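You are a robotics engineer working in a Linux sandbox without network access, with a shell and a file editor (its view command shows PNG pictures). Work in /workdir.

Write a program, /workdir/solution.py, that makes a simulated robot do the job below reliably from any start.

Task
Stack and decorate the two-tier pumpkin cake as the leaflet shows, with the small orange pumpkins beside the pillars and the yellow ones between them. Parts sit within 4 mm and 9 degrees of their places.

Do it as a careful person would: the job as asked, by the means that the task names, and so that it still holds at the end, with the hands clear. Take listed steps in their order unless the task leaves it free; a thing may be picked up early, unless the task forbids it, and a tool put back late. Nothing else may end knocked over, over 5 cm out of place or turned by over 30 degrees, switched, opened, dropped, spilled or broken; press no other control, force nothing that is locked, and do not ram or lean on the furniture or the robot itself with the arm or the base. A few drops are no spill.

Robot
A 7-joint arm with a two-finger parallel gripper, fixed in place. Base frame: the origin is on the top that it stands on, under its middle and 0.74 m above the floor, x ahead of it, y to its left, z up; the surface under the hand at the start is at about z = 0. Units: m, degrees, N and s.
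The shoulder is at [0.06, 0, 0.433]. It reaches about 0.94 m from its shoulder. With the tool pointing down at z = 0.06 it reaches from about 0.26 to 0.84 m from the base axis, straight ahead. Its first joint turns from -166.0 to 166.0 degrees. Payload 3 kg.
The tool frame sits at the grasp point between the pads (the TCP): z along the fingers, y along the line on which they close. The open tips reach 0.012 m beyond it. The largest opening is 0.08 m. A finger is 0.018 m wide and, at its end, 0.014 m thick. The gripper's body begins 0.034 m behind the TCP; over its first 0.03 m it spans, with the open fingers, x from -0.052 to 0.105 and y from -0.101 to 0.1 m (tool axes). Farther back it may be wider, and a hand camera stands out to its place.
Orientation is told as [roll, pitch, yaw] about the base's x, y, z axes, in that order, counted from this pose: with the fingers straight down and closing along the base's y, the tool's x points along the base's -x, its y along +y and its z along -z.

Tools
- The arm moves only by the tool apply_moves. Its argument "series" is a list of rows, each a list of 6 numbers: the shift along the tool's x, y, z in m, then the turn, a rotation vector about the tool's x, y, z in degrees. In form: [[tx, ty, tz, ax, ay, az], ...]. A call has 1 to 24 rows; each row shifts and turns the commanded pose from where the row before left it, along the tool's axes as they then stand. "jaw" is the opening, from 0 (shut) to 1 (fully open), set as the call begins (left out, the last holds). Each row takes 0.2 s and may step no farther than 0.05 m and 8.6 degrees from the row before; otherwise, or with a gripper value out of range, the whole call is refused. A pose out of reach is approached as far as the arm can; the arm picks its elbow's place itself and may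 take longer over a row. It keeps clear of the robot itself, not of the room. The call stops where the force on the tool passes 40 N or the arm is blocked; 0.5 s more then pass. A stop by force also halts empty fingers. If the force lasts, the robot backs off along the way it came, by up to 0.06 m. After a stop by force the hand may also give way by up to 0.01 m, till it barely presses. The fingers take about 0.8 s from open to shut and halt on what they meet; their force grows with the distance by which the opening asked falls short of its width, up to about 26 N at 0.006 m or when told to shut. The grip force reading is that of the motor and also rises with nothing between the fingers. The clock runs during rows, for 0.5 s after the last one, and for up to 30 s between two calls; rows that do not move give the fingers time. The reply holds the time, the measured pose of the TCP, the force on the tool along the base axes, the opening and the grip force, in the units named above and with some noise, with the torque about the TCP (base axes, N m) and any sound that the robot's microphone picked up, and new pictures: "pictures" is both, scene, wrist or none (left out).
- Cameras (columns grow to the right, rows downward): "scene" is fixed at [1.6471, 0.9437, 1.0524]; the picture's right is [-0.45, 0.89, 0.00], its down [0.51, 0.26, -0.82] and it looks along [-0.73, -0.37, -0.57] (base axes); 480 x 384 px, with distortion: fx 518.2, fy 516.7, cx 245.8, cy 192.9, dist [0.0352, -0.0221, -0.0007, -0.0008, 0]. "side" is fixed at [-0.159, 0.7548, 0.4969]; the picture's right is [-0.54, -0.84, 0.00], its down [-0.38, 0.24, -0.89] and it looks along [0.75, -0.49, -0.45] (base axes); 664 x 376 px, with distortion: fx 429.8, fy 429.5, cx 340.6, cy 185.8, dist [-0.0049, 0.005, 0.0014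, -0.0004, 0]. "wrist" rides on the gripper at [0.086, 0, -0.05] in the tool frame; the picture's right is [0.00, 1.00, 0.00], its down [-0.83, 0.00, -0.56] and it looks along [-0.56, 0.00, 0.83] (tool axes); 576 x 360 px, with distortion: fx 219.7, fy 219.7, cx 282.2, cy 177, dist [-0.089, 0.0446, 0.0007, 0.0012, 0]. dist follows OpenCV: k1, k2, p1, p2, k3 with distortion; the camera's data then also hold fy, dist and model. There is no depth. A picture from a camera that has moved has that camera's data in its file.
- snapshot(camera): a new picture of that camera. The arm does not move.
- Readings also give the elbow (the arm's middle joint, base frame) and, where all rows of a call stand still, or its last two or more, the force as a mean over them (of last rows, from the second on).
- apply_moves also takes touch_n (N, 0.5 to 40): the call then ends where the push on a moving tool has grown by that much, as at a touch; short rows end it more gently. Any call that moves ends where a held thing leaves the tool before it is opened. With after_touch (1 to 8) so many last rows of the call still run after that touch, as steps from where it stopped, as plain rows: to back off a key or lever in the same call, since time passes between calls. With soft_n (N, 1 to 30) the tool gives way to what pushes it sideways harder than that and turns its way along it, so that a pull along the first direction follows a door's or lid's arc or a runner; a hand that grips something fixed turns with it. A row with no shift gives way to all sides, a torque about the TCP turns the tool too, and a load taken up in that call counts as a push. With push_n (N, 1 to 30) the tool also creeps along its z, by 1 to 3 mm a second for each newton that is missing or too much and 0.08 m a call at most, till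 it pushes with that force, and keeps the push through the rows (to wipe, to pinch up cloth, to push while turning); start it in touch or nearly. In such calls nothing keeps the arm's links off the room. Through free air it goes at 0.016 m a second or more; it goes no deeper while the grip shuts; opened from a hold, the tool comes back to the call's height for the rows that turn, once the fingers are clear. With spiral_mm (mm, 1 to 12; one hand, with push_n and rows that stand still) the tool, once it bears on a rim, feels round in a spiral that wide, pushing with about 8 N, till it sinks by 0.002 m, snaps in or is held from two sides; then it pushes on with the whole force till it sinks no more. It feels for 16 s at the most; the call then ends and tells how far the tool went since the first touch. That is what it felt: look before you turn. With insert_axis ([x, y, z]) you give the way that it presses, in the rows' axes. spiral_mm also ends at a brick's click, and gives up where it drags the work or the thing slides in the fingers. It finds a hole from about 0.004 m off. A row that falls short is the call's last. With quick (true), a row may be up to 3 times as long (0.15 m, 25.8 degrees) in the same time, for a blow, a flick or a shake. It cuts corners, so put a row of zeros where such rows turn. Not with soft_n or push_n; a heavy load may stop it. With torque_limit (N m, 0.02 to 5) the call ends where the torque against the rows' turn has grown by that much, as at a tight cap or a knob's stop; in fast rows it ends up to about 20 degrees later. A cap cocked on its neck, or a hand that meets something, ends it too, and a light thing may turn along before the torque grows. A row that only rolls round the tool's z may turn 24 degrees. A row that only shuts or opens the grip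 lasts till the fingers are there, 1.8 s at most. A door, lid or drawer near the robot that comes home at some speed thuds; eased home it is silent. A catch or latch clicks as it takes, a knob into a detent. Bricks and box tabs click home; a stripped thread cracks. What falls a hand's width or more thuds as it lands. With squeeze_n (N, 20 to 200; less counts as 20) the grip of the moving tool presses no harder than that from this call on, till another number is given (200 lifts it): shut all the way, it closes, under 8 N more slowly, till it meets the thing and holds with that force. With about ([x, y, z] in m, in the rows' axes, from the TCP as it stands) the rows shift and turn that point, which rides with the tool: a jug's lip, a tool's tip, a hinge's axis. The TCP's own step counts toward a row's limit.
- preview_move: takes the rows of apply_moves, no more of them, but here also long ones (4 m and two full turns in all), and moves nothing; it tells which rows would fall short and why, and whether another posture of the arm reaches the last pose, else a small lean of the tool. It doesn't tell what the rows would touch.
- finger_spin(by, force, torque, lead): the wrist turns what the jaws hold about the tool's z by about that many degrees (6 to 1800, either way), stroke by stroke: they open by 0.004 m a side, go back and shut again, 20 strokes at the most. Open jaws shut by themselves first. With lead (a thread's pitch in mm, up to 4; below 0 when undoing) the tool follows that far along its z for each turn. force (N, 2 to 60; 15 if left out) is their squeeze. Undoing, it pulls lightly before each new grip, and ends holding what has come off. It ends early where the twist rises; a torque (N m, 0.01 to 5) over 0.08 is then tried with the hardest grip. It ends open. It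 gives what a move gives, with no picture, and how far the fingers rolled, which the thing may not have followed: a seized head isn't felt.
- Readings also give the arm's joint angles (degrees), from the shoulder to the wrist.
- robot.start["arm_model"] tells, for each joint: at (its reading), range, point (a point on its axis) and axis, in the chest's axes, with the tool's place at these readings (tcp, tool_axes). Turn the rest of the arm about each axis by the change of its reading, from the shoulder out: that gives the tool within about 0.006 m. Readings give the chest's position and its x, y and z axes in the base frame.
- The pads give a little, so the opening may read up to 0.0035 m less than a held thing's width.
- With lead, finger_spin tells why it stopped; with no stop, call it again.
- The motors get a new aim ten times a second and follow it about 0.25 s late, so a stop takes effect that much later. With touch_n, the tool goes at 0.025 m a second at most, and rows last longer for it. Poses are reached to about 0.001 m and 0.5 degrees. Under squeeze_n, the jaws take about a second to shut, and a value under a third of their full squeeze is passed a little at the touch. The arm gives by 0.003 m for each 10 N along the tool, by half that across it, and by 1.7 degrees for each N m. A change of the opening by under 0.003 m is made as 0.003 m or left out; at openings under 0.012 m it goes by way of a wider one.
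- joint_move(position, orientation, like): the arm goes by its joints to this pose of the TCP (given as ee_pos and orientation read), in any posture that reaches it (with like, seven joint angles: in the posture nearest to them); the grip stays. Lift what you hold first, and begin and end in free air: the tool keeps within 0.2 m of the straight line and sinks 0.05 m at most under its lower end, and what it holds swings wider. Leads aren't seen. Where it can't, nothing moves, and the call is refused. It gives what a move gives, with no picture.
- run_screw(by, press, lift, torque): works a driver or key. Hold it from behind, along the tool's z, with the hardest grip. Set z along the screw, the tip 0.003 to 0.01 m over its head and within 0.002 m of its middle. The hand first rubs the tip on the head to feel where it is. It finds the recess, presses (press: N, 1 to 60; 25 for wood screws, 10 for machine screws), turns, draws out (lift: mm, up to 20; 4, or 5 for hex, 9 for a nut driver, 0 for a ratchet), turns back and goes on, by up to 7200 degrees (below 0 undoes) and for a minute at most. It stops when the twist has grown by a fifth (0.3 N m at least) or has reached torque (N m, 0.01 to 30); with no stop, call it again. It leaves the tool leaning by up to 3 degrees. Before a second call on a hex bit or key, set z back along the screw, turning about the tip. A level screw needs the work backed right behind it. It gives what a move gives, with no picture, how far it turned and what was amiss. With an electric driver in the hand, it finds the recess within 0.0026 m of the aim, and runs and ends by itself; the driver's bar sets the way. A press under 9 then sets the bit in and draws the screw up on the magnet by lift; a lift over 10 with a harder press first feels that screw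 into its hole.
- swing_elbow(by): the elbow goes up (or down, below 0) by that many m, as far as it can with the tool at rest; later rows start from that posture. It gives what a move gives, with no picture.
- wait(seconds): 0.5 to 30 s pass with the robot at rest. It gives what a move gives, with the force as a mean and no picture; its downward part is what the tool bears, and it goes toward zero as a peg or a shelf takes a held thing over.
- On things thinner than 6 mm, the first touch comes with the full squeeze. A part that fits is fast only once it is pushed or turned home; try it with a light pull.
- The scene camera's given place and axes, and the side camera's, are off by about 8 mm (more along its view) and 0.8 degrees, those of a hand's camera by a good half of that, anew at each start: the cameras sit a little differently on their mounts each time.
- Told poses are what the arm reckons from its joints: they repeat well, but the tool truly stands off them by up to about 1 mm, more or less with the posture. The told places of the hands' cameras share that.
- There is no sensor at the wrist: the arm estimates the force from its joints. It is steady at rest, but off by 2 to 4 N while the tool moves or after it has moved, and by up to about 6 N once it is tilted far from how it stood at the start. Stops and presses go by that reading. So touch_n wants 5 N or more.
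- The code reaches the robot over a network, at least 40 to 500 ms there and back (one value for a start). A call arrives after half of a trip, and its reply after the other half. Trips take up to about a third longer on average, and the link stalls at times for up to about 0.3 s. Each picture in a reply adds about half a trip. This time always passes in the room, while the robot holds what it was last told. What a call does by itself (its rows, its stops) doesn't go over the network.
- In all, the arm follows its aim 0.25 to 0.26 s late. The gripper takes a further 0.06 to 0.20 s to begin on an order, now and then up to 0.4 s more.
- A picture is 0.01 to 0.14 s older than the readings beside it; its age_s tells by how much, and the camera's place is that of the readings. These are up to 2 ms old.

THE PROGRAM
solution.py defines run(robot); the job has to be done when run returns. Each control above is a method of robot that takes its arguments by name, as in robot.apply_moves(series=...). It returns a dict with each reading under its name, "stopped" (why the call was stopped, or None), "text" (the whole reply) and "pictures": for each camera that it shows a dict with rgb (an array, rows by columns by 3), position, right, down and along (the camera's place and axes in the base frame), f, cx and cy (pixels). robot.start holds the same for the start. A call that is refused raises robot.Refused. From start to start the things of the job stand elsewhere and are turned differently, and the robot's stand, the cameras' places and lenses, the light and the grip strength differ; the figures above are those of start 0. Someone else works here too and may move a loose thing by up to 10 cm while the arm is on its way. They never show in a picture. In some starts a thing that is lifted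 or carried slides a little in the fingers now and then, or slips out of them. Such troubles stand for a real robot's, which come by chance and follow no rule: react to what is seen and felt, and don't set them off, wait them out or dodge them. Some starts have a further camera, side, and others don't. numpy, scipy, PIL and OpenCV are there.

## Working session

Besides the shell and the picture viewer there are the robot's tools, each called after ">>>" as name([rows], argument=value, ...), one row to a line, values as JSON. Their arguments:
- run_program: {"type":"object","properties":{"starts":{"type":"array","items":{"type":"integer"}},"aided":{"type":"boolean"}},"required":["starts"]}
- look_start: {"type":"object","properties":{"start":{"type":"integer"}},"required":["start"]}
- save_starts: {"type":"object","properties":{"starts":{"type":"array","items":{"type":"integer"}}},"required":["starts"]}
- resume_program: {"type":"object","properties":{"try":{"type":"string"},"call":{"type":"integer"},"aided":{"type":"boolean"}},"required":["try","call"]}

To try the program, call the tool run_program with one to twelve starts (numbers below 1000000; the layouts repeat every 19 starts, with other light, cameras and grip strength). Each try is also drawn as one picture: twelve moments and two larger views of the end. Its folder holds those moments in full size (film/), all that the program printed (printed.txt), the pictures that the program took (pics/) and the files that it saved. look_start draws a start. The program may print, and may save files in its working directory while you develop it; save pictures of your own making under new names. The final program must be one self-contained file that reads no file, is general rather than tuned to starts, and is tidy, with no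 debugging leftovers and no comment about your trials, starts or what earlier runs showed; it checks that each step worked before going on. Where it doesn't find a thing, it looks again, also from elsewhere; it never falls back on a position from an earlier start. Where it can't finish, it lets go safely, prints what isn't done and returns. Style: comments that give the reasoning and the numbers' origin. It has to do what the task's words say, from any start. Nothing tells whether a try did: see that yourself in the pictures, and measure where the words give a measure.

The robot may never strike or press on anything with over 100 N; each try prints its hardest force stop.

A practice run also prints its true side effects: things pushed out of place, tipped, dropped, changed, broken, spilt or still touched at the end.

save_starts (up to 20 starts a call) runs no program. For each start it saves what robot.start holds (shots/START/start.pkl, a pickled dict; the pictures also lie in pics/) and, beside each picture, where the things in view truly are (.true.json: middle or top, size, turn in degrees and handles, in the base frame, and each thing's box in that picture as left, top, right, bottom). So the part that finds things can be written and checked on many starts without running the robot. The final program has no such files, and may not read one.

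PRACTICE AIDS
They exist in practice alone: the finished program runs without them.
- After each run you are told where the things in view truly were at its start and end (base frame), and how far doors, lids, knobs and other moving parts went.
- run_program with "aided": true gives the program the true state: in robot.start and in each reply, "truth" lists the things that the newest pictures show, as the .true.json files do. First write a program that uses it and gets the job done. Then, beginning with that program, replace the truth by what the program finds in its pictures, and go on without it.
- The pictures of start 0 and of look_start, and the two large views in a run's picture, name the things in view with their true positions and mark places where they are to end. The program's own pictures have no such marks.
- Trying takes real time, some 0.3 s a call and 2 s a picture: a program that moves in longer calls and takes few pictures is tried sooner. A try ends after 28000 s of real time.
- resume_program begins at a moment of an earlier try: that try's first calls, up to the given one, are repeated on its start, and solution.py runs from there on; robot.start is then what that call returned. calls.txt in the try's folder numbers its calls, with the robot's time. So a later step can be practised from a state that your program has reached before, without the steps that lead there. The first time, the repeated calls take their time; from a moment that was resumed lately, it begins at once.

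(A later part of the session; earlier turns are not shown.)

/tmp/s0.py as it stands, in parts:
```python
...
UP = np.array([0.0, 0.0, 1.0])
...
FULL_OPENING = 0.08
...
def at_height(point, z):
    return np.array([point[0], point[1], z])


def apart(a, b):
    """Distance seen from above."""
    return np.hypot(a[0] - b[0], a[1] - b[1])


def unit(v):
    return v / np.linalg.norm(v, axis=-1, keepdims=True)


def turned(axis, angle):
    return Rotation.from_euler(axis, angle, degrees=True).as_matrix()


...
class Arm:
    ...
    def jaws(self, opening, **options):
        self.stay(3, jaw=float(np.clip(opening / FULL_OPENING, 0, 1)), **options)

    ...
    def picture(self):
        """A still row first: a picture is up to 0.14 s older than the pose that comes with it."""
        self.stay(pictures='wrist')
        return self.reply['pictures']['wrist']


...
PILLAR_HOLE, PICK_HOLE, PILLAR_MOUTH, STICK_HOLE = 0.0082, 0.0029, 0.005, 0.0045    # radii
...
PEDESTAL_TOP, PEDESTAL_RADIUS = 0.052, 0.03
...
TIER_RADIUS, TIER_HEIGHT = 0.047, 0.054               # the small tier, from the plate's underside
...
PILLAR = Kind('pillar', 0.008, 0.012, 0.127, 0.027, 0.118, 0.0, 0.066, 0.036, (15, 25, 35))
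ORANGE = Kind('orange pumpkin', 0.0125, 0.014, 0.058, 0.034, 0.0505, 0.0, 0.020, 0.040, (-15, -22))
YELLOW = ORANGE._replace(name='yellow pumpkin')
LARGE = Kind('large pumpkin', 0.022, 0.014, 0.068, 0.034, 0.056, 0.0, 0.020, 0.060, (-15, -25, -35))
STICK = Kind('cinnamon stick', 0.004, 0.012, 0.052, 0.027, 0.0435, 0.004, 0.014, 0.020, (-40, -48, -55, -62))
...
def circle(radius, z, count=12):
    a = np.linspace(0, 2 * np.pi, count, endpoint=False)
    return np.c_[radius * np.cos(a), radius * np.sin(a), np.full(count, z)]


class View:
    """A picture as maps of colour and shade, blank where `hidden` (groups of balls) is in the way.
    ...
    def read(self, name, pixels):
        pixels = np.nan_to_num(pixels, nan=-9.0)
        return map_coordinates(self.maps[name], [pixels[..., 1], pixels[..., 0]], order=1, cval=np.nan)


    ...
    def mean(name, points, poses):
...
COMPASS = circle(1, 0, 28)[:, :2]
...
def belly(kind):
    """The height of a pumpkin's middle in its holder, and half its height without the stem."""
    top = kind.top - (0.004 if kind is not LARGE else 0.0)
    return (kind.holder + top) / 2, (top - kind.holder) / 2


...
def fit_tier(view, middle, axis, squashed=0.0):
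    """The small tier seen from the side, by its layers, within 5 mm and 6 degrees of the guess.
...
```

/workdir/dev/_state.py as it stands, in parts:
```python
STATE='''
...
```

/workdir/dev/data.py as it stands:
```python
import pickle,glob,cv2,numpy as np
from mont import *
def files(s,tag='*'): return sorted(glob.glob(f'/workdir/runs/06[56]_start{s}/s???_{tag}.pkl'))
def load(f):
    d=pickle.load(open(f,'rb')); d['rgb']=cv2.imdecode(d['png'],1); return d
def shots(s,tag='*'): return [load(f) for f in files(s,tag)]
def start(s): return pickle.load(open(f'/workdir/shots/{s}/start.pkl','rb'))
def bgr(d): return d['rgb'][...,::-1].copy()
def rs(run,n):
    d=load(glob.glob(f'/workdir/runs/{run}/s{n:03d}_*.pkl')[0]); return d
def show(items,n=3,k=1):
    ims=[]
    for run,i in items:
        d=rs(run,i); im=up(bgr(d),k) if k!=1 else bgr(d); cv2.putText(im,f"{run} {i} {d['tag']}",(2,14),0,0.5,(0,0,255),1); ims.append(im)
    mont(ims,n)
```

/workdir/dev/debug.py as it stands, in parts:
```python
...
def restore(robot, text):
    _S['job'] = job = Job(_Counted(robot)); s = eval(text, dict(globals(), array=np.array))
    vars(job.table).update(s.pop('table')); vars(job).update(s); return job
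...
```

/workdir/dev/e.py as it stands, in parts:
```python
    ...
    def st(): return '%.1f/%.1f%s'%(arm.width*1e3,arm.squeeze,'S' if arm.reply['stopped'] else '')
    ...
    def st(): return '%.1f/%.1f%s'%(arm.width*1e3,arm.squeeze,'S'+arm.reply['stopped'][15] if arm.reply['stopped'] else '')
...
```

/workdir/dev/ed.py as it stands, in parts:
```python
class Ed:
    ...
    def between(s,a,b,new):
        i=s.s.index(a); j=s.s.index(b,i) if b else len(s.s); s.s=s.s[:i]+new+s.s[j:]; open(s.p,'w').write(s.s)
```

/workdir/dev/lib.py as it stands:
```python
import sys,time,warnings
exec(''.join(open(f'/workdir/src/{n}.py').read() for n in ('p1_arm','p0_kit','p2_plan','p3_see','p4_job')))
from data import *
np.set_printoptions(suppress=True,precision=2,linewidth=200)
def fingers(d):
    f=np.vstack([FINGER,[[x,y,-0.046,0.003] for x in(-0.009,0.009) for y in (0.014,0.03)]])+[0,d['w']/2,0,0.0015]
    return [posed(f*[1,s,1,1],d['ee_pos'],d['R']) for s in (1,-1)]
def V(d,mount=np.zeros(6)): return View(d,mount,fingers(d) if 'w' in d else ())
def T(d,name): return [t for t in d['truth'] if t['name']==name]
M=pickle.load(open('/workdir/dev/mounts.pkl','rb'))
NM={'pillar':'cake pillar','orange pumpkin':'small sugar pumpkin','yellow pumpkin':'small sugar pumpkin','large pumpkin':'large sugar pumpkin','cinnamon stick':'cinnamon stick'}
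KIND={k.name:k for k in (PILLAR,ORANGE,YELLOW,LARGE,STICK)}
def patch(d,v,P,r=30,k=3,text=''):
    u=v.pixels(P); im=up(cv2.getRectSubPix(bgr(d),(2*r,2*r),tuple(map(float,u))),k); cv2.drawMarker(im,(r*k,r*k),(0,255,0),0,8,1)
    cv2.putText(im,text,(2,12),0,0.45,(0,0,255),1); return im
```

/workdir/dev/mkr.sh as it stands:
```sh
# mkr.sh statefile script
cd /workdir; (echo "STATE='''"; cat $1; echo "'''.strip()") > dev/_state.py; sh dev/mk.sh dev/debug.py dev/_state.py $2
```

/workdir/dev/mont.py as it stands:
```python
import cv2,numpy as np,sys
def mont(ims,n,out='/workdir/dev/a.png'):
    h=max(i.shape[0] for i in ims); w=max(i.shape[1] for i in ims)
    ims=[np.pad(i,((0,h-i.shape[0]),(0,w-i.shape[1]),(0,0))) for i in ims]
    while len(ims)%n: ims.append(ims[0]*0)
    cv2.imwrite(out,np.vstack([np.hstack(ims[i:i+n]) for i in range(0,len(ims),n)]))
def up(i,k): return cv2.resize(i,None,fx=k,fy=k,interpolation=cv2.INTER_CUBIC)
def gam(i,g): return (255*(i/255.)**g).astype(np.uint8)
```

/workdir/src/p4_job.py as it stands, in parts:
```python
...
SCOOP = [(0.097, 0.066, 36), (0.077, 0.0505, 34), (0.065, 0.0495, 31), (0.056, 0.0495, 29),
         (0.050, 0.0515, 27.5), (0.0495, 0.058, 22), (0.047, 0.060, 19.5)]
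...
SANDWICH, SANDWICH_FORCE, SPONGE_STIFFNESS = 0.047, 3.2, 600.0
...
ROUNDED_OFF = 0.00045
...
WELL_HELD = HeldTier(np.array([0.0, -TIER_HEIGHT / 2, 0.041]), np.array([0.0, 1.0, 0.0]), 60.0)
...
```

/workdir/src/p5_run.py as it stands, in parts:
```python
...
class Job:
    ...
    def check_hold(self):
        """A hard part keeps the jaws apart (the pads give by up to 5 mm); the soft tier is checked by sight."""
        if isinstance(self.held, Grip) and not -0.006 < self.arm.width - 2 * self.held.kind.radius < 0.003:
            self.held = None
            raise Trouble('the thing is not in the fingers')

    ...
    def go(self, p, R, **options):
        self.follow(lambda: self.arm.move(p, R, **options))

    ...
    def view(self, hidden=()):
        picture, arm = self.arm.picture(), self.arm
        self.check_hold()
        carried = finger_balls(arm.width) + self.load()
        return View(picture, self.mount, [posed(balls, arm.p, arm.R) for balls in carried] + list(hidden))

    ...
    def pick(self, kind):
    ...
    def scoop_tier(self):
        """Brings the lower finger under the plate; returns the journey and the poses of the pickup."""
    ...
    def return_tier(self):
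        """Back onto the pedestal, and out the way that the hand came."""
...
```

```bash
cd /workdir/dev; cat ed.py
cat > x.py <<'E'
from ed import *
a=Ed('p1_arm')
a('''    def wait(self, seconds):''','''    def order_rounded_down(self, opening):
        """The order near `opening` that the jaws, coming from fully open, overshoot the most.

        They stop on a grid of whole mm whose zero wanders from grip to grip; halving finds the
        order that is only just rounded down. The jaws must be in free air, and end open.
        """
        def reached(order):
            self.jaws(order)
            width = self.width
            self.jaws(FULL_OPENING)
            return width

        low, high, width = opening, opening + 0.001, reached(opening)
        for _ in range(4):
            middle = (low + high) / 2
            low, high = (low, middle) if reached(middle) > width + 0.0005 else (middle, high)
        return low - 0.00003

    def wait(self, seconds):''')
b=Ed('p4_job')
b.between('# The jaws go in whole mm','# The tier in that grip','\n')
c=Ed('p5_run')
c('''        arm.jaws(0.0)       # shut on nothing, the jaws count their whole mm from 0 again
        arm.jaws(FULL_OPENING)
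''','''        # The jaws jerk on by several mm if something soft leaves them short of their order.
        order = arm.order_rounded_down(self.sandwich)
''')
c('''        return way.note, poses

    def sandwich''','''        return way.note, poses, order

    def sandwich''')
c('''        journey, poses = self.scoop_tier()
        self.arm.jaws(self.sandwich + ROUNDED_OFF)''','''        journey, poses, order = self.scoop_tier()
        self.arm.jaws(order)''')
c('''returns the journey and the poses of the pickup.''','''returns the journey, its first poses and the jaws' order.''')
c('''fit_tier(self.view(), at_height(table.tier, PEDESTAL_TOP), UP)''','''fit_tier(self.view(), at_height(table.tier, PEDESTAL_TOP), UP, (SANDWICH - self.sandwich) / TIER_HEIGHT)''')
E
python x.py; grep -n -B3 -A6 "^SANDWICH" ../src/p4_job.py
cat >> e3.py <<'E'
def ped4(robot,ws):
    job=restore(robot,STATE); arm=job.arm; table=job.table; job.check_hold=lambda: None; Z=[0.0]*6
    best=job.planner.best; cache={}
    def cbest(ways,ob,least=0.001):
        if least!=0.0005: return best(ways,ob,least)
        if not cache: cache[0]=best(ways,ob,least)
        return cache[0]
    job.planner.best=cbest
    def c(rows,**k): arm.reply=job.robot.apply_moves(series=rows,**k); return '%.1f%s'%(arm.width*1e3,'S' if arm.reply['stopped'] else '')
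    less=0
    for w in ws:
        job.sandwich=(w-less)/1e3
        try: journey,poses,o=job.scoop_tier()
        except Trouble: return
        a=c([Z]*3,jaw=o/.08); arm.wait(1.0); F=[]
        for k in range(4): s=c([Z]); F.append(arm.squeeze)
        h=arm.width*1e3+np.mean(F)/0.6
        print('%.2f>%s,%s/%.1f h%.0f'%(o*1e3,a,s,np.mean(F),h),end=' | ',flush=True)
        if h<51-less: less=round(53-h)
        if less>5: return
        job.held=WELL_HELD; job.origin=poses[:len(SCOOP)+1]; job.return_tier()
E
cd ..; cp dev/e3.py dev/e.py; echo "def run(robot): ped4(robot,[47]*8)" >> dev/e.py; sh dev/mkr.sh runs/165_start26/state242_take_tier.txt dev/e.py
```

```text
class Ed:
    def __init__(s,n): s.p=f'/workdir/src/{n}.py'; s.s=open(s.p).read()
    def __call__(s,a,b):
        assert s.s.count(a)==1,(s.s.count(a),a)
        s.s=s.s.replace(a,b); open(s.p,'w').write(s.s)
    def between(s,a,b,new):
        i=s.s.index(a); j=s.s.index(b,i) if b else len(s.s); s.s=s.s[:i]+new+s.s[j:]; open(s.p,'w').write(s.s)
137-OVERHANG = 0.008
138-# The cake pushes back with 0.6 N for each mm under 53 mm and dents from 7 N on; with less than
139-# 2.5 N the tier's weight levers it out of the grip. This opening gives 3 to 4 N.
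140:SANDWICH, SANDWICH_FORCE, SPONGE_STIFFNESS = 0.047, 3.2, 600.0
141-
142-# The tier in that grip, in the tool's axes: the middle of its underside and its axis, and the
143-# hand's azimuth from a peg.
144-HeldTier = namedtuple('HeldTier', 'middle axis offset')
145-WELL_HELD = HeldTier(np.array([0.0, -TIER_HEIGHT / 2, 0.041]), np.array([0.0, 1.0, 0.0]), 60.0)
146-
```

>>> resume_program(try="165_start26", call=242, aided=true)

```text
start 26: the program ran to its end; ended at 1217 s after 413 calls; force stops 0; side effects: none; picture: runs/169_start26/film.png
truly, at the start (base frame, m): cake pillar middle [0.664, 0.368, 0.07], turned -169.0 degrees; cake pillar middle [0.728, 0.381, 0.07], turned -169.0 degrees; cake pillar middle [0.791, 0.394, 0.07], turned -169.0 degrees; small sugar pumpkin middle [0.207, 0.406, 0.036], turned -164.0 degrees; small sugar pumpkin middle [0.145, 0.388, 0.036], turned -164.0 degrees; small sugar pumpkin middle [0.163, 0.326, 0.036], turned -164.0 degrees; small sugar pumpkin middle [0.226, 0.344, 0.036], turned -164.0 degrees; small sugar pumpkin middle [0.083, 0.37, 0.036], turned -164.0 degrees; small sugar pumpkin middle [0.101, 0.307, 0.036], turned -164.0 degrees; small cake tier middle [0.757, 0.234, 0.073], turned -169.0 degrees; large sugar pumpkin middle [0.228, 0.246, 0.041], turned -164.0 degrees; cinnamon stick middle [0.147, 0.222, 0.032], turned -164.0 degrees; large cake tier middle [0.465, 0.255, 0.039], turned -180.0 degrees; cake leaflet middle [0.436, -0.031, 0.133], turned -174.0 degrees; decoration board middle [0.176, 0.282, 0.017], turned -164.0 degrees
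truly, at the end (base frame, m): cake pillar middle [0.465, 0.21, 0.07], turned -48.0 degrees; cake pillar middle [0.503, 0.277, 0.07], turned -126.0 degrees; cake pillar middle [0.425, 0.277, 0.07], turned -79.0 degrees; small sugar pumpkin middle [0.465, 0.174, 0.08], turned 0.0 degrees; small sugar pumpkin middle [0.535, 0.214, 0.08], turned 106.0 degrees; small sugar pumpkin middle [0.395, 0.295, 0.08], turned 180.0 degrees; small sugar pumpkin middle [0.465, 0.336, 0.08], turned -153.0 degrees; small sugar pumpkin middle [0.536, 0.296, 0.08], turned 156.0 degrees; small sugar pumpkin middle [0.395, 0.214, 0.08], turned 152.0 degrees; small cake tier middle [0.758, 0.233, 0.073], turned -164.0 degrees; large sugar pumpkin middle [0.228, 0.246, 0.041], turned -164.0 degrees; cinnamon stick middle [0.147, 0.222, 0.032], turned -164.0 degrees; tier board middle [0.751, 0.268, 0.026], turned -169.0 degrees; large cake tier middle [0.465, 0.255, 0.039], turned 180.0 degrees; cake leaflet middle [0.436, -0.031, 0.133], turned -174.0 degrees
47.09>45.8S,45.8/4.7 h54 | 47.41>48.3,48.3/2.5 h52 | 47.41>48.3,48.3/2.9 h53 | 47.41>48.3,48.3/2.9 h53 | 47.34>48.3,48.3/2.9 h53 | 47.34>48.3,47.9/2.5 h52 | 47.41>48.3,48.3/2.9 h53 | 47.41>48.3,48.3/2.8 h53 |
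```

```bash
cd /workdir/runs; for d in 165_start23 165_start26 165_start30 165_start31 165_start14 165_start27 157_start20 157_start25 092_start2 092_start11 092_start0; do echo "$d $(awk '$4=="jaw" && $5==0 {printf "%g/%g ", $16*1000, $17}' $d/all.txt | cut -c1-90)"; done; awk '$4=="jaw"{printf "%g>%g ", $5*1000, $16*1000}' 169_start26/all.txt | sed 's/80>[0-9.]* //g' | cut -c1-420; cat 163_start11/printed.txt 164_start20/printed.txt | cut -c1-200
```

```text
165_start23 15.6/36.1 15/35.8 15/35.6 23.7/36.1 24/36.7 24/35.6 23.7/35.7 24/36 24/36.1 0/28.3 0/27.8 
165_start26 15.4/22.8 14.7/22.2 15.7/22.9 24.1/22.6 24.1/23.5 24.1/23.1 24.1/22.9 24.1/22.7 24.1/23.2 
165_start30 14.6/43.7 14.6/44 15.2/43.6 23.9/44.1 23.9/44 23.6/43.8 23.9/44.1 23.9/44.4 23.9/43.5 0/34
165_start31 15.7/25.8 15/26.7 15.7/25.9 24.1/25.6 23.8/25.5 24.1/26.3 24.1/25.6 24.1/26.1 23.8/25.6 0/
165_start14 15.4/39.8 15.4/39.9 14.5/40.1 24/39.8 24/40.5 24/39.8 
165_start27 15.4/28 15.4/28.4 15.4/28 
157_start20 15.5/26.2 14.6/26 15.5/25.8 24.2/25.7 23.9/25.8 23.9/25.7 23.9/26.1 23.9/25.7 24.2/26.3 43
157_start25 15.7/20.9 14.7/20.4 15/20.9 15.7/21.2 24.1/20.8 24.1/20.8 24.1/21.2 24.1/21.3 24.1/20.7 24
092_start2 
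092_start11 
092_start0 
16>15.7 47>46.5 47.5>47.6 47.3>47.6 47.1>46.5 47.2>47.6 47.1>45.8 55>54.9 16>16.1 47>46.9 47.5>47.9 47.3>46.9 47.4>46.9 47.4>46.9 47.4>48.3 55>55.6 16>15.7 47>46.9 47.5>47.9 47.3>46.9 47.4>46.9 47.4>46.9 47.4>48.3 55>55.6 16>16.1 47>46.9 47.5>47.9 47.3>46.9 47.4>46.9 47.4>46.9 47.4>48.3 55>55.6 16>15.7 47>46.9 47.5>47.9 47.3>46.9 47.4>46.9 47.4>47.9 47.3>48.3 55>55.6 16>16.1 47>46.9 47.5>47.9 47.3>46.9 47.4>46.9 47.4
(0.0, 23.8, False) (80.0, 0.0, False)
51: [0.0] +0.2/2 +0.2/2.2S | [0.0] +0.2/2 -0.0/1.9S | [0.0] +0.2/2S -0.0/1.5 | [0.0] -0.0/2S -0.0/2.2 | [0.0] -0.0/2S -0.0/2.5 | [0.0] +0.2/3 -0.0/2.2S | 
50: [0.0] +0.2/2 -0.0/2.1S | [-0.4] +0.2/3 +0.2/2.2 | [0.0] +0.2/2 -0.0/2.6S | [0.0] -0.0/2 -0.0/1.8S | [0.0] -0.0/2S -0.0/1.6 | [0.0] -0.0/2S -0.0/1.4 | 
49: [0.0] +0.2/2S +0.2/2.4 | [0.0] +0.2/3 +0.2/2.2S | [0.0] +0.2/2 +0.2/2.4S | [0.0] +0.2/2S +0.2/2.6 | [0.0] +0.2/2S +0.2/1.6 | [0.0] +0.2/2S +0.2/2.3 | 
48: [0.0] +0.2/2 +0.2/2.3 | [-0.4] +0.4/3 +0.4/3.6 | [0.0] +0.2/3 +0.2/3.1 | [-0.4] +0.4/3 +0.4/2.9 | [0.0] +0.2/3 +0.2/2.8 | [-0.4] -2.2/5S -0.4/6.9 | 
47: [0.0] +0.2/3 +0.2/3.0 | [-0.4] +0.6/4 +0.6/3.6 | [-0.4] +0.4/4 +0.4/3.8 | [0.0] +0.2/3 +0.4/3.1 | [0.0] -1.2/5S -1.4/4.2 | [0.0] +0.4/3 +0.4/4.1 | 
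46: [0.0] -1.0/6S -1.0/5.3 | [0.0] +0.4/4 +0.4/4.0 | [0.0] +0.4/4 +0.4/3.8 | [0.0] -0.2/0S +0.4/2.2 | [-0.4] +0.2/3 +0.2/1.7 | [0.0] -0.0/2 -0.0/2.6S | 
51: -5.3/1S +0.3/1.6 | +0.3/2 +0.3/2.0 | +0.6/1S +0.6/7.2 | +0.3/3 +0.3/1.0 | -6.2/9S +0.3/1.9 | +0.3/2 +0.0/1.6 | [-0.3]-0.8/4S -1.1/2.6 | 
50: +0.7/2 +0.3/1.9 | -3.7/2S +0.0/1.0 | +0.3/2 +0.3/2.0 | -6.2/7S +0.3/1.2 | +0.3/2 +0.0/1.7S | [-0.3]-1.6/4S -0.4/2.1 | +0.3/2 +0.0/1.4 | 
49: -1.5/4S -1.5/2.6 | +0.4/3 +0.4/1.4 | +0.4/3 +0.4/2.2 | +0.4/2 +0.4/2.3 | +0.4/2 +0.4/2.4 | +0.4/2 +0.4/2.5 | +0.4/3 +0.4/1.4 | 
48: +0.5/3 +0.5/2.3 | +0.5/3 +0.5/2.7 | +0.8/3 +0.5/2.0 | +0.8/3 +0.5/2.7 | +0.5/2 +0.5/2.7 | +0.8/3 +0.5/2.4 | +0.5/4 +0.5/2.6 | 
47: +0.5/2 +0.5/2.7 | +0.9/3 +0.5/2.0 | +0.9/3 +0.5/3.5 | +0.9/3 +0.5/3.3 | +0.5/3 +0.5/3.3 | +0.9/4 +0.5/3.2 | +0.9/3 +0.5/3.2 | 
46: -4.3/2S +0.6/2.3 | +0.6/3 +0.6/2.5 | +0.6/4 +0.6/2.6 | +0.6/3 +0.6/2.7 | +0.6/3 +0.6/2.4 | +0.6/3 +0.6/2.6 | +0.6/3 +0.6/2.5 | awk: fatal: cannot open file `092_start2/all.txt' for reading: No such file or directory
awk: fatal: cannot open file `092_start11/all.txt' for reading: No such file or directory
awk: fatal: cannot open file `092_start0/all.txt' for reading: No such file or directory
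```

```bash
cd /workdir/dev; cat > x.py <<'E'
from ed import *
b=Ed('p4_job')
b('''This opening gives 3 to 4 N.
SANDWICH, SANDWICH_FORCE, SPONGE_STIFFNESS = 0.047, 3.2, 600.0''','''This width gives 3 to 4 N.
SANDWICH, SANDWICH_FORCE, SPONGE_STIFFNESS = 0.0475, 3.2, 600.0
JAW_GIVE = 0.006        # how far the jaws stay short of their order at the full squeeze''')
c=Ed('p5_run')
c('''order_rounded_down(self.sandwich)''','''order_rounded_down(self.sandwich - JAW_GIVE * SANDWICH_FORCE / self.strength)''')
c('''        self.sandwich = SANDWICH
''','''        self.sandwich, self.strength = SANDWICH, 26.0       # the full squeeze; each grip tells it anew
''')
c('''        self.check_hold()
        self.go(*poses[3], step=0.006)''','''        self.check_hold()
        self.strength = arm.squeeze
        self.go(*poses[3], step=0.006)''')
E
python x.py; python - <<'E'
from data import *
ims=[]
for run,idx in (('165_start30',(3,6,9,10)),('157_start25',(0,5,11,12))):
    fs=sorted(glob.glob(f'/workdir/runs/{run}/s*_comeover.pkl'))
    for i in idx:
        d=load(fs[i]); im=up(bgr(d)[60:340,212:352],2.6); cv2.putText(im,d['held'][0],(2,14),0,0.5,(0,0,255),1); ims.append(im)
mont(ims,4)
print([t for t in d['truth'] if 'stick' in t['name']])
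E
```

```text
[{'name': 'cinnamon stick', 'centre': [0.493, 0.24, 0.281], 'size': [0.008, 0.008, 0.04], 'yaw': 127.0, 'tilt': 0, 'foot_top_z': [0.261, 0.301]}]
```

View /workdir/dev/a.png

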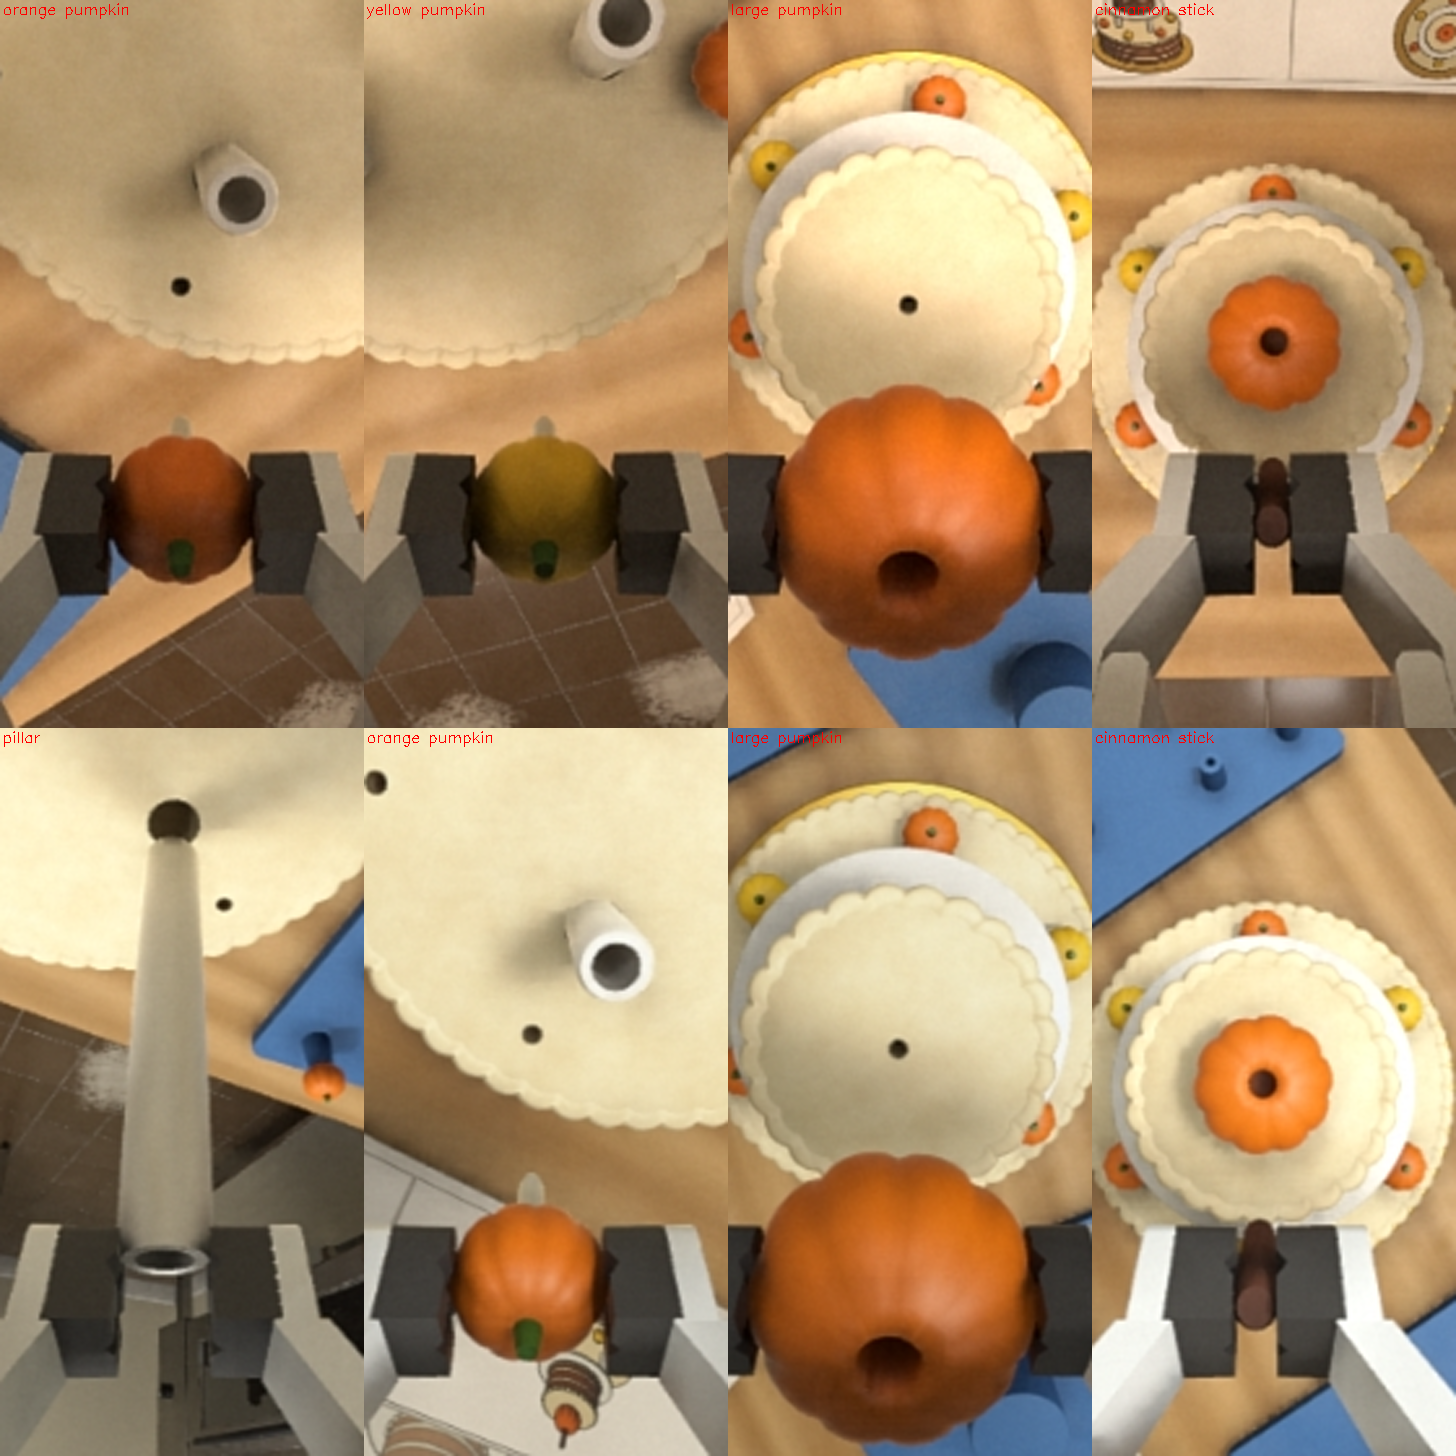

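```bash
cd /workdir/dev; cat > x.py <<'E'
from ed import *
a=Ed('p3_see')
a('''            'sponge': red * 0.7 - green}''','''            'sponge': red * 0.7 - green, 'R': red, 'G': green, 'B': blue}''')
a('''def fit_edges(view, name, outline, spreads, span):
    """Moves a model till its edges lie where the map falls most steeply outward.
''','''def steepness(view, name, pixels, normals, span):
    """Quarter-pixel steps across each edge, and how steeply the map falls there.

    With no map named, any change of colour counts.
    """
    steps = np.arange(-span - 1.5, span + 1.6, 0.25)
    falls = [-gaussian_filter1d(view.read(name, pixels[:, None] + steps[:, None] * normals[:, None]), 2, order=1)
             for name in ([name] if name else 'RGB')]
    return steps[6:-6], (falls[0] if name else np.linalg.norm(falls, axis=0) / 3 ** 0.5)[:, 6:-6]


def fit_edges(view, name, outline, spreads, span):
    """Moves a model till its edges lie where the map falls most steeply outward.
''')
a('''        steps = np.arange(-span - 1.5, span + 1.6, 0.25)
        profiles = view.read(name, pixels[:, None] + steps[:, None] * normals[:, None])
        seen = np.isfinite(profiles).all(axis=1)
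        if seen.sum() < 0.4 * len(seen):
            return None, 0.0
        falls = -gaussian_filter1d(profiles[seen], 2, order=1)[:, 6:-6]
        peaks = falls.max(axis=1)
        top = (falls - 0.7 * peaks[:, None]).clip(0) * (np.abs(np.arange(falls.shape[1]) - falls.argmax(axis=1)[:, None]) < 8)
        offsets = top @ steps[6:-6] / (top.sum(axis=1) + 1e-9)
''','''        steps, falls = steepness(view, name, pixels, normals, span)
        seen = np.isfinite(falls).all(axis=1)
        if seen.sum() < 0.4 * len(seen):
            return None, 0.0
        falls = falls[seen]
        peaks = falls.max(axis=1)
        top = (falls - 0.7 * peaks[:, None]).clip(0) * (np.abs(steps - steps[falls.argmax(axis=1), None]) < 2)
        offsets = top @ steps / (top.sum(axis=1) + 1e-9)
''')
a('''def on_blue(view, poses):''','''def part_pieces(kind):
    """The part's convex pieces as (radius, height over its lower end) of circles; its body comes first."""
    length = kind.top - kind.foot
    if kind is PILLAR:
        return [[(0.0065, 0.0), (kind.radius, 0.003), (kind.radius, length)], [(PILLAR_MOUTH, length)]]
    if kind is STICK:
        return [[(kind.radius, 0.0), (kind.radius, length)], [(kind.radius, length)]]
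    middle, half = belly(kind)
    body = [(kind.radius * np.cos(a), middle - kind.foot + half * np.sin(a)) for a in np.linspace(-1.5, 1.5, 19)]
    crown = [(STICK_HOLE, length)] if kind is LARGE else [(0.002, length - 0.004), (0.002, length)]
    return [body, crown, [(0.001, 0.0), (0.0022, 0.002), (0.0022, kind.sunk)]]


def part_edges(view, kind, tip, frame):
    """Points on the visible outlines of the pieces, and their normals in the picture."""
    points, normals, body = [], [], None
    for piece in part_pieces(kind):
        cloud = tip + np.vstack([circle(radius, height, 36) for radius, height in piece]) @ frame
        pixels = view.pixels(cloud).astype(np.float32)
        if not np.isfinite(pixels).all():
            return None
        corners = (pixels @ COMPASS.T).argmax(axis=0)
        edges = list(zip(cloud[corners], COMPASS))
        for a, b in zip(corners, np.roll(corners, -1)):         # long straight sides, a point in 10 pixels
            side = pixels[b] - pixels[a]
            edges += [(point, unit(side[::-1] * [1, -1]))
                      for point in np.linspace(cloud[a], cloud[b], int(np.hypot(*side) / 10) + 1)[1:-1]]
        in_front = piece[0][1] > kind.sunk and (view.origin - cloud[0]) @ frame[2] > 0
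        for point, normal in edges:
            if body is None or in_front or cv2.pointPolygonTest(body, view.pixels(point).tolist(), True) < -1.5:
                points.append(point)
                normals.append(normal)
        body = cv2.convexHull(pixels) if body is None else body
    return np.array(points), np.array(normals)


def fit_part(view, kind, guesses, side, pivot, spreads):
    """A part in any pose and before any ground, by its outlines; returns its lower end and its axis, or None.

    `guesses`: (lower end, axis), about two pixels apart. It may be off each by `spreads`: across,
    toward `side` and along its axis, and turned about the first two (rad) at the height `pivot`.
    """
    ranked = []
    for tip, axis in guesses:
        across_it = unit(np.cross(side, axis))
        frame = np.array([across_it, np.cross(axis, across_it), axis])
        edges = part_edges(view, kind, tip, frame)
        if edges:
            falls = np.nan_to_num(steepness(view, None, view.pixels(edges[0]), edges[1], 1.0)[1]).max(axis=1)
            ranked.append((np.tanh(falls / 2).mean(), tip, frame, *edges))
    best, least = None, 0.6
    for _, tip, frame, points, normals in sorted(ranked, key=lambda entry: -entry[0])[:3]:
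        centre = tip + pivot * frame[2]

        def moved(points, x):
            return centre + x[:3] @ frame + Rotation.from_rotvec(x[3:] @ frame[:2]).apply(points - centre)

        x, share = fit_edges(view, None, lambda x: (view.pixels(moved(points, x)), normals), spreads, 3.0)
        if share > least:
            end, ahead = moved(np.array([tip, tip + frame[2]]), x)
            best, least = (end, ahead - end), share
    fit_part.share = least
    return best


def on_blue(view, poses):''')
E
python x.py; cat > t6.py <<'E'
from lib import *
def held_fit(d,slides=np.arange(-0.002,0.026,0.001),pitches=(-3,-1.5,0,1.5,3)):
    name,tip,axis=d['held']; kind=KIND[name]; p,R=d['ee_pos'],d['R']; v=View(d,d['mount'])
    G=[(p+R@turned('y',a)@(tip-s*axis),R@turned('y',a)@axis) for s in slides if s<kind.top-kind.grip+0.012 for a in pitches]
    f=fit_part(v,kind,G,R[:,1],-tip@axis,[0.001,0.0007,0.002,0.01,0.04])
    return v,kind,f
def draw(d,v,kind,f,k=3):
    im=up(bgr(d),k)
    if f:
        a=unit(np.cross(d['R'][:,1],f[1])); P,N=part_edges(v,kind,f[0],np.array([a,np.cross(f[1],a),f[1]]))
        for u in v.pixels(P): cv2.circle(im,tuple(np.round((u+0.5)*k-0.5).astype(int)),1,(255,0,0),-1)
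    return im
if __name__=='__main__':
    rows={}; ims=[]; t0=time.time()
    for f in sorted(glob.glob('/workdir/runs/16[5]_*/s*_comeover.pkl')+glob.glob('/workdir/runs/157_*/s*_comeover.pkl')):
        d=load(f); v,kind,fit=held_fit(d); name,tip,axis=d['held']; p,R=d['ee_pos'],d['R']; L=kind.top-kind.foot
        if not fit: print('NOFIT',f[14:],name); continue
        a0=R@axis; fr=np.array([np.cross(R[:,1],a0),R[:,1],a0]); m=fit[0]+fit[1]*L/2
        t=min(T(d,NM[name]),key=lambda t:np.linalg.norm(t['centre']-m))
        row=np.r_[fr@(fit[0]-p-R@tip)*1e3,np.degrees(fr[0]@fit[1]),fr@(m-t['centre'])*1e3,fit_part.share]
        rows.setdefault(name[-5:] if kind is not LARGE else 'large',[]).append(row)
        if np.linalg.norm(row[:3])>3.2 or np.abs(row[4:7]).max()>2.5: print(f[14:-13],name[:6],row.round(1),t['tilt'])
    for k,r in rows.items(): r=np.array(r); print(k,len(r),np.median(r,0),r.std(0),r[:,-1].min())
    print(time.time()-t0)
E
python t6.py
```

```text
157_start14/s026 yellow [-0.5 -0.3  2.6 -2.9 -1.   0.1  3.   0.7] 0
157_start14/s051 large  [-5.1 -1.3 -1.7  6.8 -1.5 -1.1 -2.1  0.8] 0
157_start14/s054 cinnam [  1.6  -0.6 -19.6   0.9   3.8  -0.4 -18.2   0.8] 1
157_start20/s026 yellow [-1.7  1.5  2.4 -1.7 -1.3  1.4  2.   0.8] 1
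157_start20/s029 yellow [-1.8  0.9  2.6 -1.5 -1.6  0.9  1.9  0.8] 0
157_start20/s045 cinnam [ 0.9 -1.1 -8.1  0.8  2.7 -0.8 -8.8  0.7] 1
157_start23/s018 orange [-0.4 -0.6  2.9 -2.8 -2.8 -0.4  2.1  0.8] 0
157_start23/s021 orange [-0.9  0.4  3.5 -2.5 -2.1  0.5  2.7  0.8] 0
157_start23/s024 orange [-0.5 -0.9  3.9 -1.8 -1.3 -1.   2.9  0.8] 0
157_start23/s030 yellow [-0.6 -0.7  2.7 -2.7 -2.1 -1.4  2.9  0.9] 0
157_start25/s008 pillar [ -0.4  -0.8 -17.8   1.2   1.2  -1.1  -0.5   0.9] 0
157_start25/s013 pillar [  0.8   0.  -18.1   1.1   1.5  -0.7  -1.3   0.9] 1
157_start25/s036 orange [-0.3 -0.3  2.9 -3.5 -1.8 -0.3  2.6  0.9] 0
157_start25/s048 yellow [-0.3  0.5  3.2 -2.8 -1.5  0.3  2.6  0.9] 1
157_start25/s058 large  [-0.3  0.8  3.5 -2.7 -1.   0.7  2.9  0.6] 1
157_start25/s061 cinnam [ 2.1  0.1 -7.3  0.1  3.   0.4 -7.2  0.8] 0
157_start26/s017 orange [ 0.  -1.   2.3 -2.5 -1.6 -0.7  2.9  0.8] 1
157_start26/s026 yellow [ 0.5 -1.   3.  -2.7 -2.  -0.8  2.9  0.9] 0
157_start27/s020 orange [ 0.2 -0.6  2.7 -3.  -2.8 -1.   1.6  0.9] 0
157_start27/s032 yellow [-0.6 -0.7  2.2 -2.8 -2.3 -0.6  3.2  0.9] 0
157_start27/s042 large  [ 0.6 -1.3  3.9 -2.4 -1.8 -1.2  3.5  0.6] 0
157_start27/s045 cinnam [ 1.9 -1.3 -6.5 -0.4  1.5 -1.8 -5.3  0.8] 0
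165_start23/s021 orange [-0.5 -0.8  3.1 -1.8 -2.2 -1.1  2.6  0.8] 0
165_start23/s024 orange [-1.  -0.4  2.9 -1.6 -2.8 -1.   2.9  0.8] 2
165_start23/s030 yellow [-0.5 -1.5  3.2 -3.1 -3.  -1.2  3.5  0.9] 1
165_start26/s017 orange [ 0.5 -1.   3.  -2.5 -0.9 -0.1  2.5  0.8] 1
165_start26/s026 yellow [-0.2 -1.4  2.9 -2.7 -1.2 -1.6  3.   0.9] 0
165_start26/s032 yellow [-0.1 -0.9  2.5 -2.9 -2.3 -1.4  3.3  0.8] 0
165_start26/s045 large  [-0.4 -0.1  2.4 -1.9 -1.7 -0.5  3.1  0.7] 0
165_start26/s048 cinnam [ 2.5  0.1 -5.8 -1.   1.5  0.1 -6.   0.7] 0
165_start27/s014 pillar [ 1.7  3.2  0.  -1.1 -2.3  1.8  0.3  0.8] 1
165_start27/s021 pillar [ 3.1  2.3 -0.3 -1.8 -2.5  1.1  0.5  0.7] 1
165_start30/s017 orange [-0.6  0.1  2.5 -3.1 -1.5 -0.3  2.8  0.8] 0
165_start30/s023 orange [-1.5 -0.4  2.8 -2.1 -2.  -0.6  2.7  0.8] 0
165_start30/s029 yellow [-1.2  0.3  2.6 -2.6 -2.2  0.1  3.   0.8] 0
165_start30/s045 large  [-0.4 -0.3  3.1 -2.4 -1.2  0.   3.2  0.6] 0
165_start30/s048 cinnam [ 1.6  0.2 -9.5  0.2  2.1  0.6 -9.1  0.7] 0
165_start31/s046 large  [-6.2  0.7 -2.2  7.4 -0.8  0.4 -2.5  0.8] 0
165_start31/s049 cinnam [ 0.9  0.9 -6.3  0.1  2.4  1.5 -6.   0.8] 0
illar 39 [-0.23  0.36 -0.35  0.97  0.35  0.08 -0.26  0.76] [1.08 0.99 3.94 0.78 1.11 0.8  0.52 0.04] 0.6888888888888889
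mpkin 62 [-0.36 -0.39  2.21 -2.62 -1.59 -0.26  2.07  0.86] [0.61 0.75 0.74 0.52 0.73 0.76 0.67 0.05] 0.6956521739130435
large 7 [-0.35 -0.3   2.71 -1.87 -1.16 -0.3   2.91  0.63] [2.55 0.8  2.33 4.21 0.67 0.66 2.42 0.07] 0.6071428571428571
stick 7 [ 1.6   0.13 -7.25  0.09  2.4   0.07 -7.23  0.78] [0.55 0.74 4.49 0.62 0.76 0.99 4.12 0.05] 0.6896551724137931
48.003594160079956
```

```bash
cd /workdir/dev; cat > t7.py <<'E'
from t6 import *
ims=[]
for run,idx in (('165_start30',(3,9,10)),('157_start25',(5,11,12))):
    fs=sorted(glob.glob(f'/workdir/runs/{run}/s*_comeover.pkl'))
    for i in idx:
        d=load(fs[i]); v,kind,f=held_fit(d); name,tip,axis=d['held']; p,R=d['ee_pos'],d['R']
        im=draw(d,v,kind,(p+R@tip,R@axis),4); c=v.pixels(p+R@(tip+axis*0.027)); x,y=int(c[0]*4),int(c[1]*4); ims.append(im[y-260:y+260,x-240:x+240])
mont(ims,3)
E
python t7.py
```

```text
(no output)
```

View /workdir/dev/a.png

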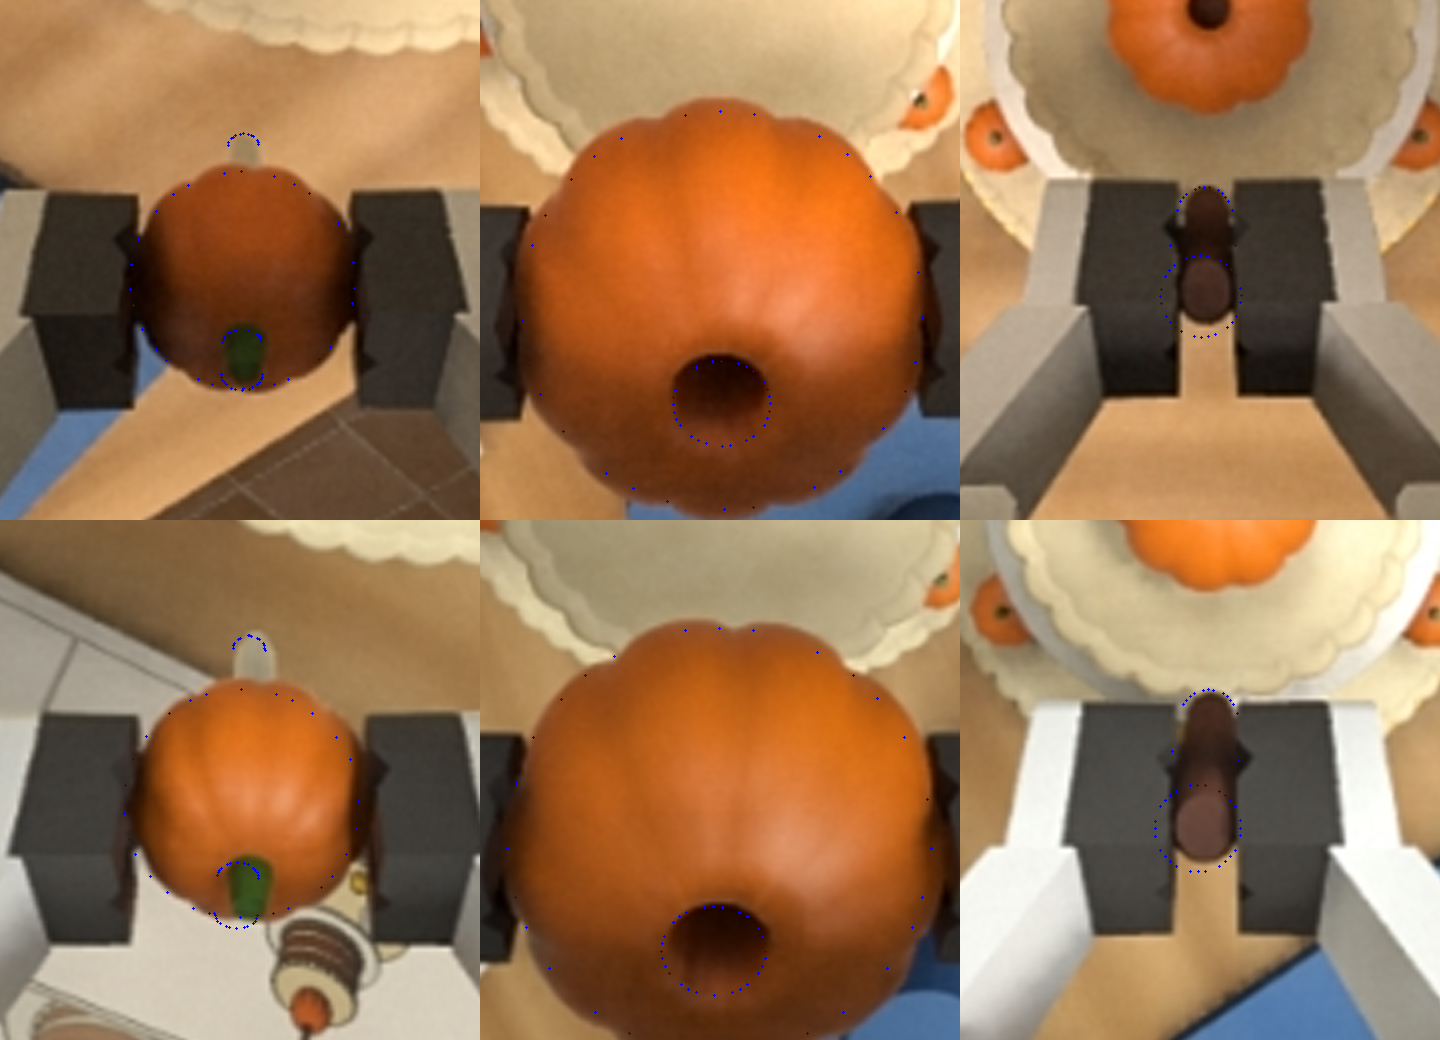

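```bash
cd /workdir/dev; cat > t8.py <<'E'
import lib
from t6 import *
D={}
for f in sorted(glob.glob('/workdir/runs/16[5]_*/s*_comeover.pkl')+glob.glob('/workdir/runs/157_*/s*_comeover.pkl')+glob.glob('/workdir/runs/092_*/s*_comeover.pkl')):
    d=load(f)
    if 'held' not in d or 'mount' not in d: continue
    name,tip,axis=d['held']; k=KIND[name]; p,R=d['ee_pos'],d['R']; L=k.top-k.foot; m=p+R@(tip+axis*L/2)
    t=min(T(d,NM[name]),key=lambda t:np.linalg.norm(t['centre']-m))
    if np.linalg.norm(t['centre']-m)>0.003 or t['tilt']>1: continue
    key=ORANGE if k is YELLOW else k
    if len(D.setdefault(key,[]))<24: D[key].append((View(d,d['mount']),p+R@tip+0.5*(t['centre']-m),R@axis,R[:,1]))
def body(R,m,H,n): 
    a=np.linspace(-1.55,1.55,19); return list(zip(R*np.cos(a)**(2/n),m+H*np.sign(a)*np.abs(np.sin(a))**(2/n)))
M_={ORANGE:(lambda x:[body(x[0],x[1],x[2],2.2),[(x[3],x[4]),(x[5],x[6])],[(0.001,0),(x[7],0.002),(x[7],0.02)]],[12.5,30,10.5,2,39,1.5,44,2.3]),
 LARGE:(lambda x:[body(x[0],x[1],x[2],2.2),[(x[3],x[4])],[(0.001,0),(0.0023,0.002),(0.0023,0.02)]],[22,37,17.5,4.5,52]),
 STICK:(lambda x:[[(x[0],0),(x[1],0.04)],[(x[1],0.04)]],[3,3]),
 PILLAR:(lambda x:[[(x[0],0),(x[1],x[2]),(x[1],0.115)],[(x[3],0.115)]],[6.5,8,3,5])}
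for k,(fn,x0) in M_.items():
    x0=np.array(x0)/1e3; x=x0.copy()
    for it in range(4):
        A=[];b=[]
        for v,tip,axis,side in D[k]:
            a=unit(np.cross(side,axis)); fr=np.array([a,np.cross(axis,a),axis])
            def ed(x):
                lib.part_pieces=lambda kind: fn(x); return lib.part_edges(v,k,tip,fr)
            P,N=ed(x); U=v.pixels(P); st,F=steepness(v,None,U,N,2.5); off=st[np.nan_to_num(F).argmax(1)]; w=np.tanh(np.nan_to_num(F).max(1)/2)*(np.abs(off)<2.4)
            J=[]
            for i in range(len(x)):
                P2,N2=ed(x+np.eye(len(x))[i]*2e-4); U2=v.pixels(P2)
                c=np.linalg.norm(U[:,None]-U2[None],axis=2)+20*(1-N@N2.T); j=c.argmin(1); J.append(((U2[j]-U)*N).sum(1).clip(-1,1)/2e-4)
            A.append(np.array(J).T*w[:,None]); b.append(off*w)
        A=np.vstack(A+[np.eye(len(x))*4000]); b=np.r_[np.concatenate(b),(x0-x)*4000]; x=x+np.linalg.lstsq(A,b,rcond=None)[0]
    print(k.name,len(D[k]),x*1e3)
E
python t8.py
```

```text
orange pumpkin 24 [12.83 30.08  9.95  2.07 39.79  1.55 44.31  1.79]
large pumpkin 8 [22.42 37.19 17.51  4.04 52.88]
cinnamon stick 9 [3.52 2.93]
pillar 24 [6.97 7.68 3.19 5.59]
```

```bash
cd /workdir/dev; cat > x.py <<'E'
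from ed import *
a=Ed('p3_see')
a.between('def part_pieces(kind):','def part_edges','''def part_pieces(kind):
    """The part's convex pieces as (radius, height over its lower end) of circles, measured in pictures.

    The body comes first, then the mouth, end face, hole or stem, then a pumpkin's pick.
    """
    length = kind.top - kind.foot
    if kind is PILLAR:
        return [[(0.0068, 0.0), (0.0078, 0.003), (0.0078, length)], [(PILLAR_MOUTH, length)]]
    if kind is STICK:
        return [[(0.0032, 0.0), (0.003, length)], [(0.003, length)]]
    middle, half = belly(kind)
    body = [((kind.radius + 0.0003) * (1 - abs(s) ** 2.2) ** (1 / 2.2), middle - kind.foot + half * s)
            for s in np.sin(np.linspace(-1.5, 1.5, 19))]
    crown = [(0.004, length - 0.001)] if kind is LARGE else [(0.002, length - 0.004), (0.0015, length)]
    return [body, crown, [(0.001, 0.0), (0.002, 0.002), (0.002, kind.sunk)]]


''')
E
python x.py; python t6.py
```

```text
157_start14/s054 cinnam [-0.8 -0.7 -6.8  1.2  1.5 -0.6 -5.4  0.8] 1
157_start20/s045 cinnam [-2.1 -0.8  3.   0.9 -0.3 -0.3  2.3  0.9] 1
157_start25/s008 pillar [ -0.1  -0.5 -17.9   1.3   1.6  -0.9  -0.6   0.9] 0
157_start25/s013 pillar [  1.    0.1 -18.1   0.9   1.4  -0.6  -1.3   0.9] 1
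157_start27/s045 cinnam [-0.8 -1.2  1.8  0.1 -1.  -1.4  3.   0.9] 0
165_start27/s014 pillar [ 1.8  3.2  0.2 -1.7 -2.8  1.8  0.5  0.8] 1
165_start27/s021 pillar [ 3.3  2.2 -0.3 -1.9 -2.4  1.1  0.6  0.7] 1
illar 39 [-0.09  0.34 -0.26  0.71  0.29  0.11 -0.18  0.77] [0.97 0.96 3.96 0.86 1.19 0.76 0.5  0.05] 0.6777777777777778
mpkin 62 [ 0.37 -0.39  0.41 -0.78 -0.32 -0.32  0.32  0.91] [0.63 0.74 0.53 0.36 0.64 0.75 0.51 0.04] 0.7857142857142857
large 7 [-0.2  -0.41  1.43 -1.14 -0.43 -0.41  1.19  0.83] [0.56 0.72 0.43 0.54 0.68 0.61 0.24 0.03] 0.7857142857142857
stick 7 [-0.86 -0.02  1.76  0.56 -0.32 -0.15  2.    0.9 ] [0.58 0.64 3.09 0.38 0.83 0.84 2.66 0.03] 0.8392857142857143
45.94256567955017
```

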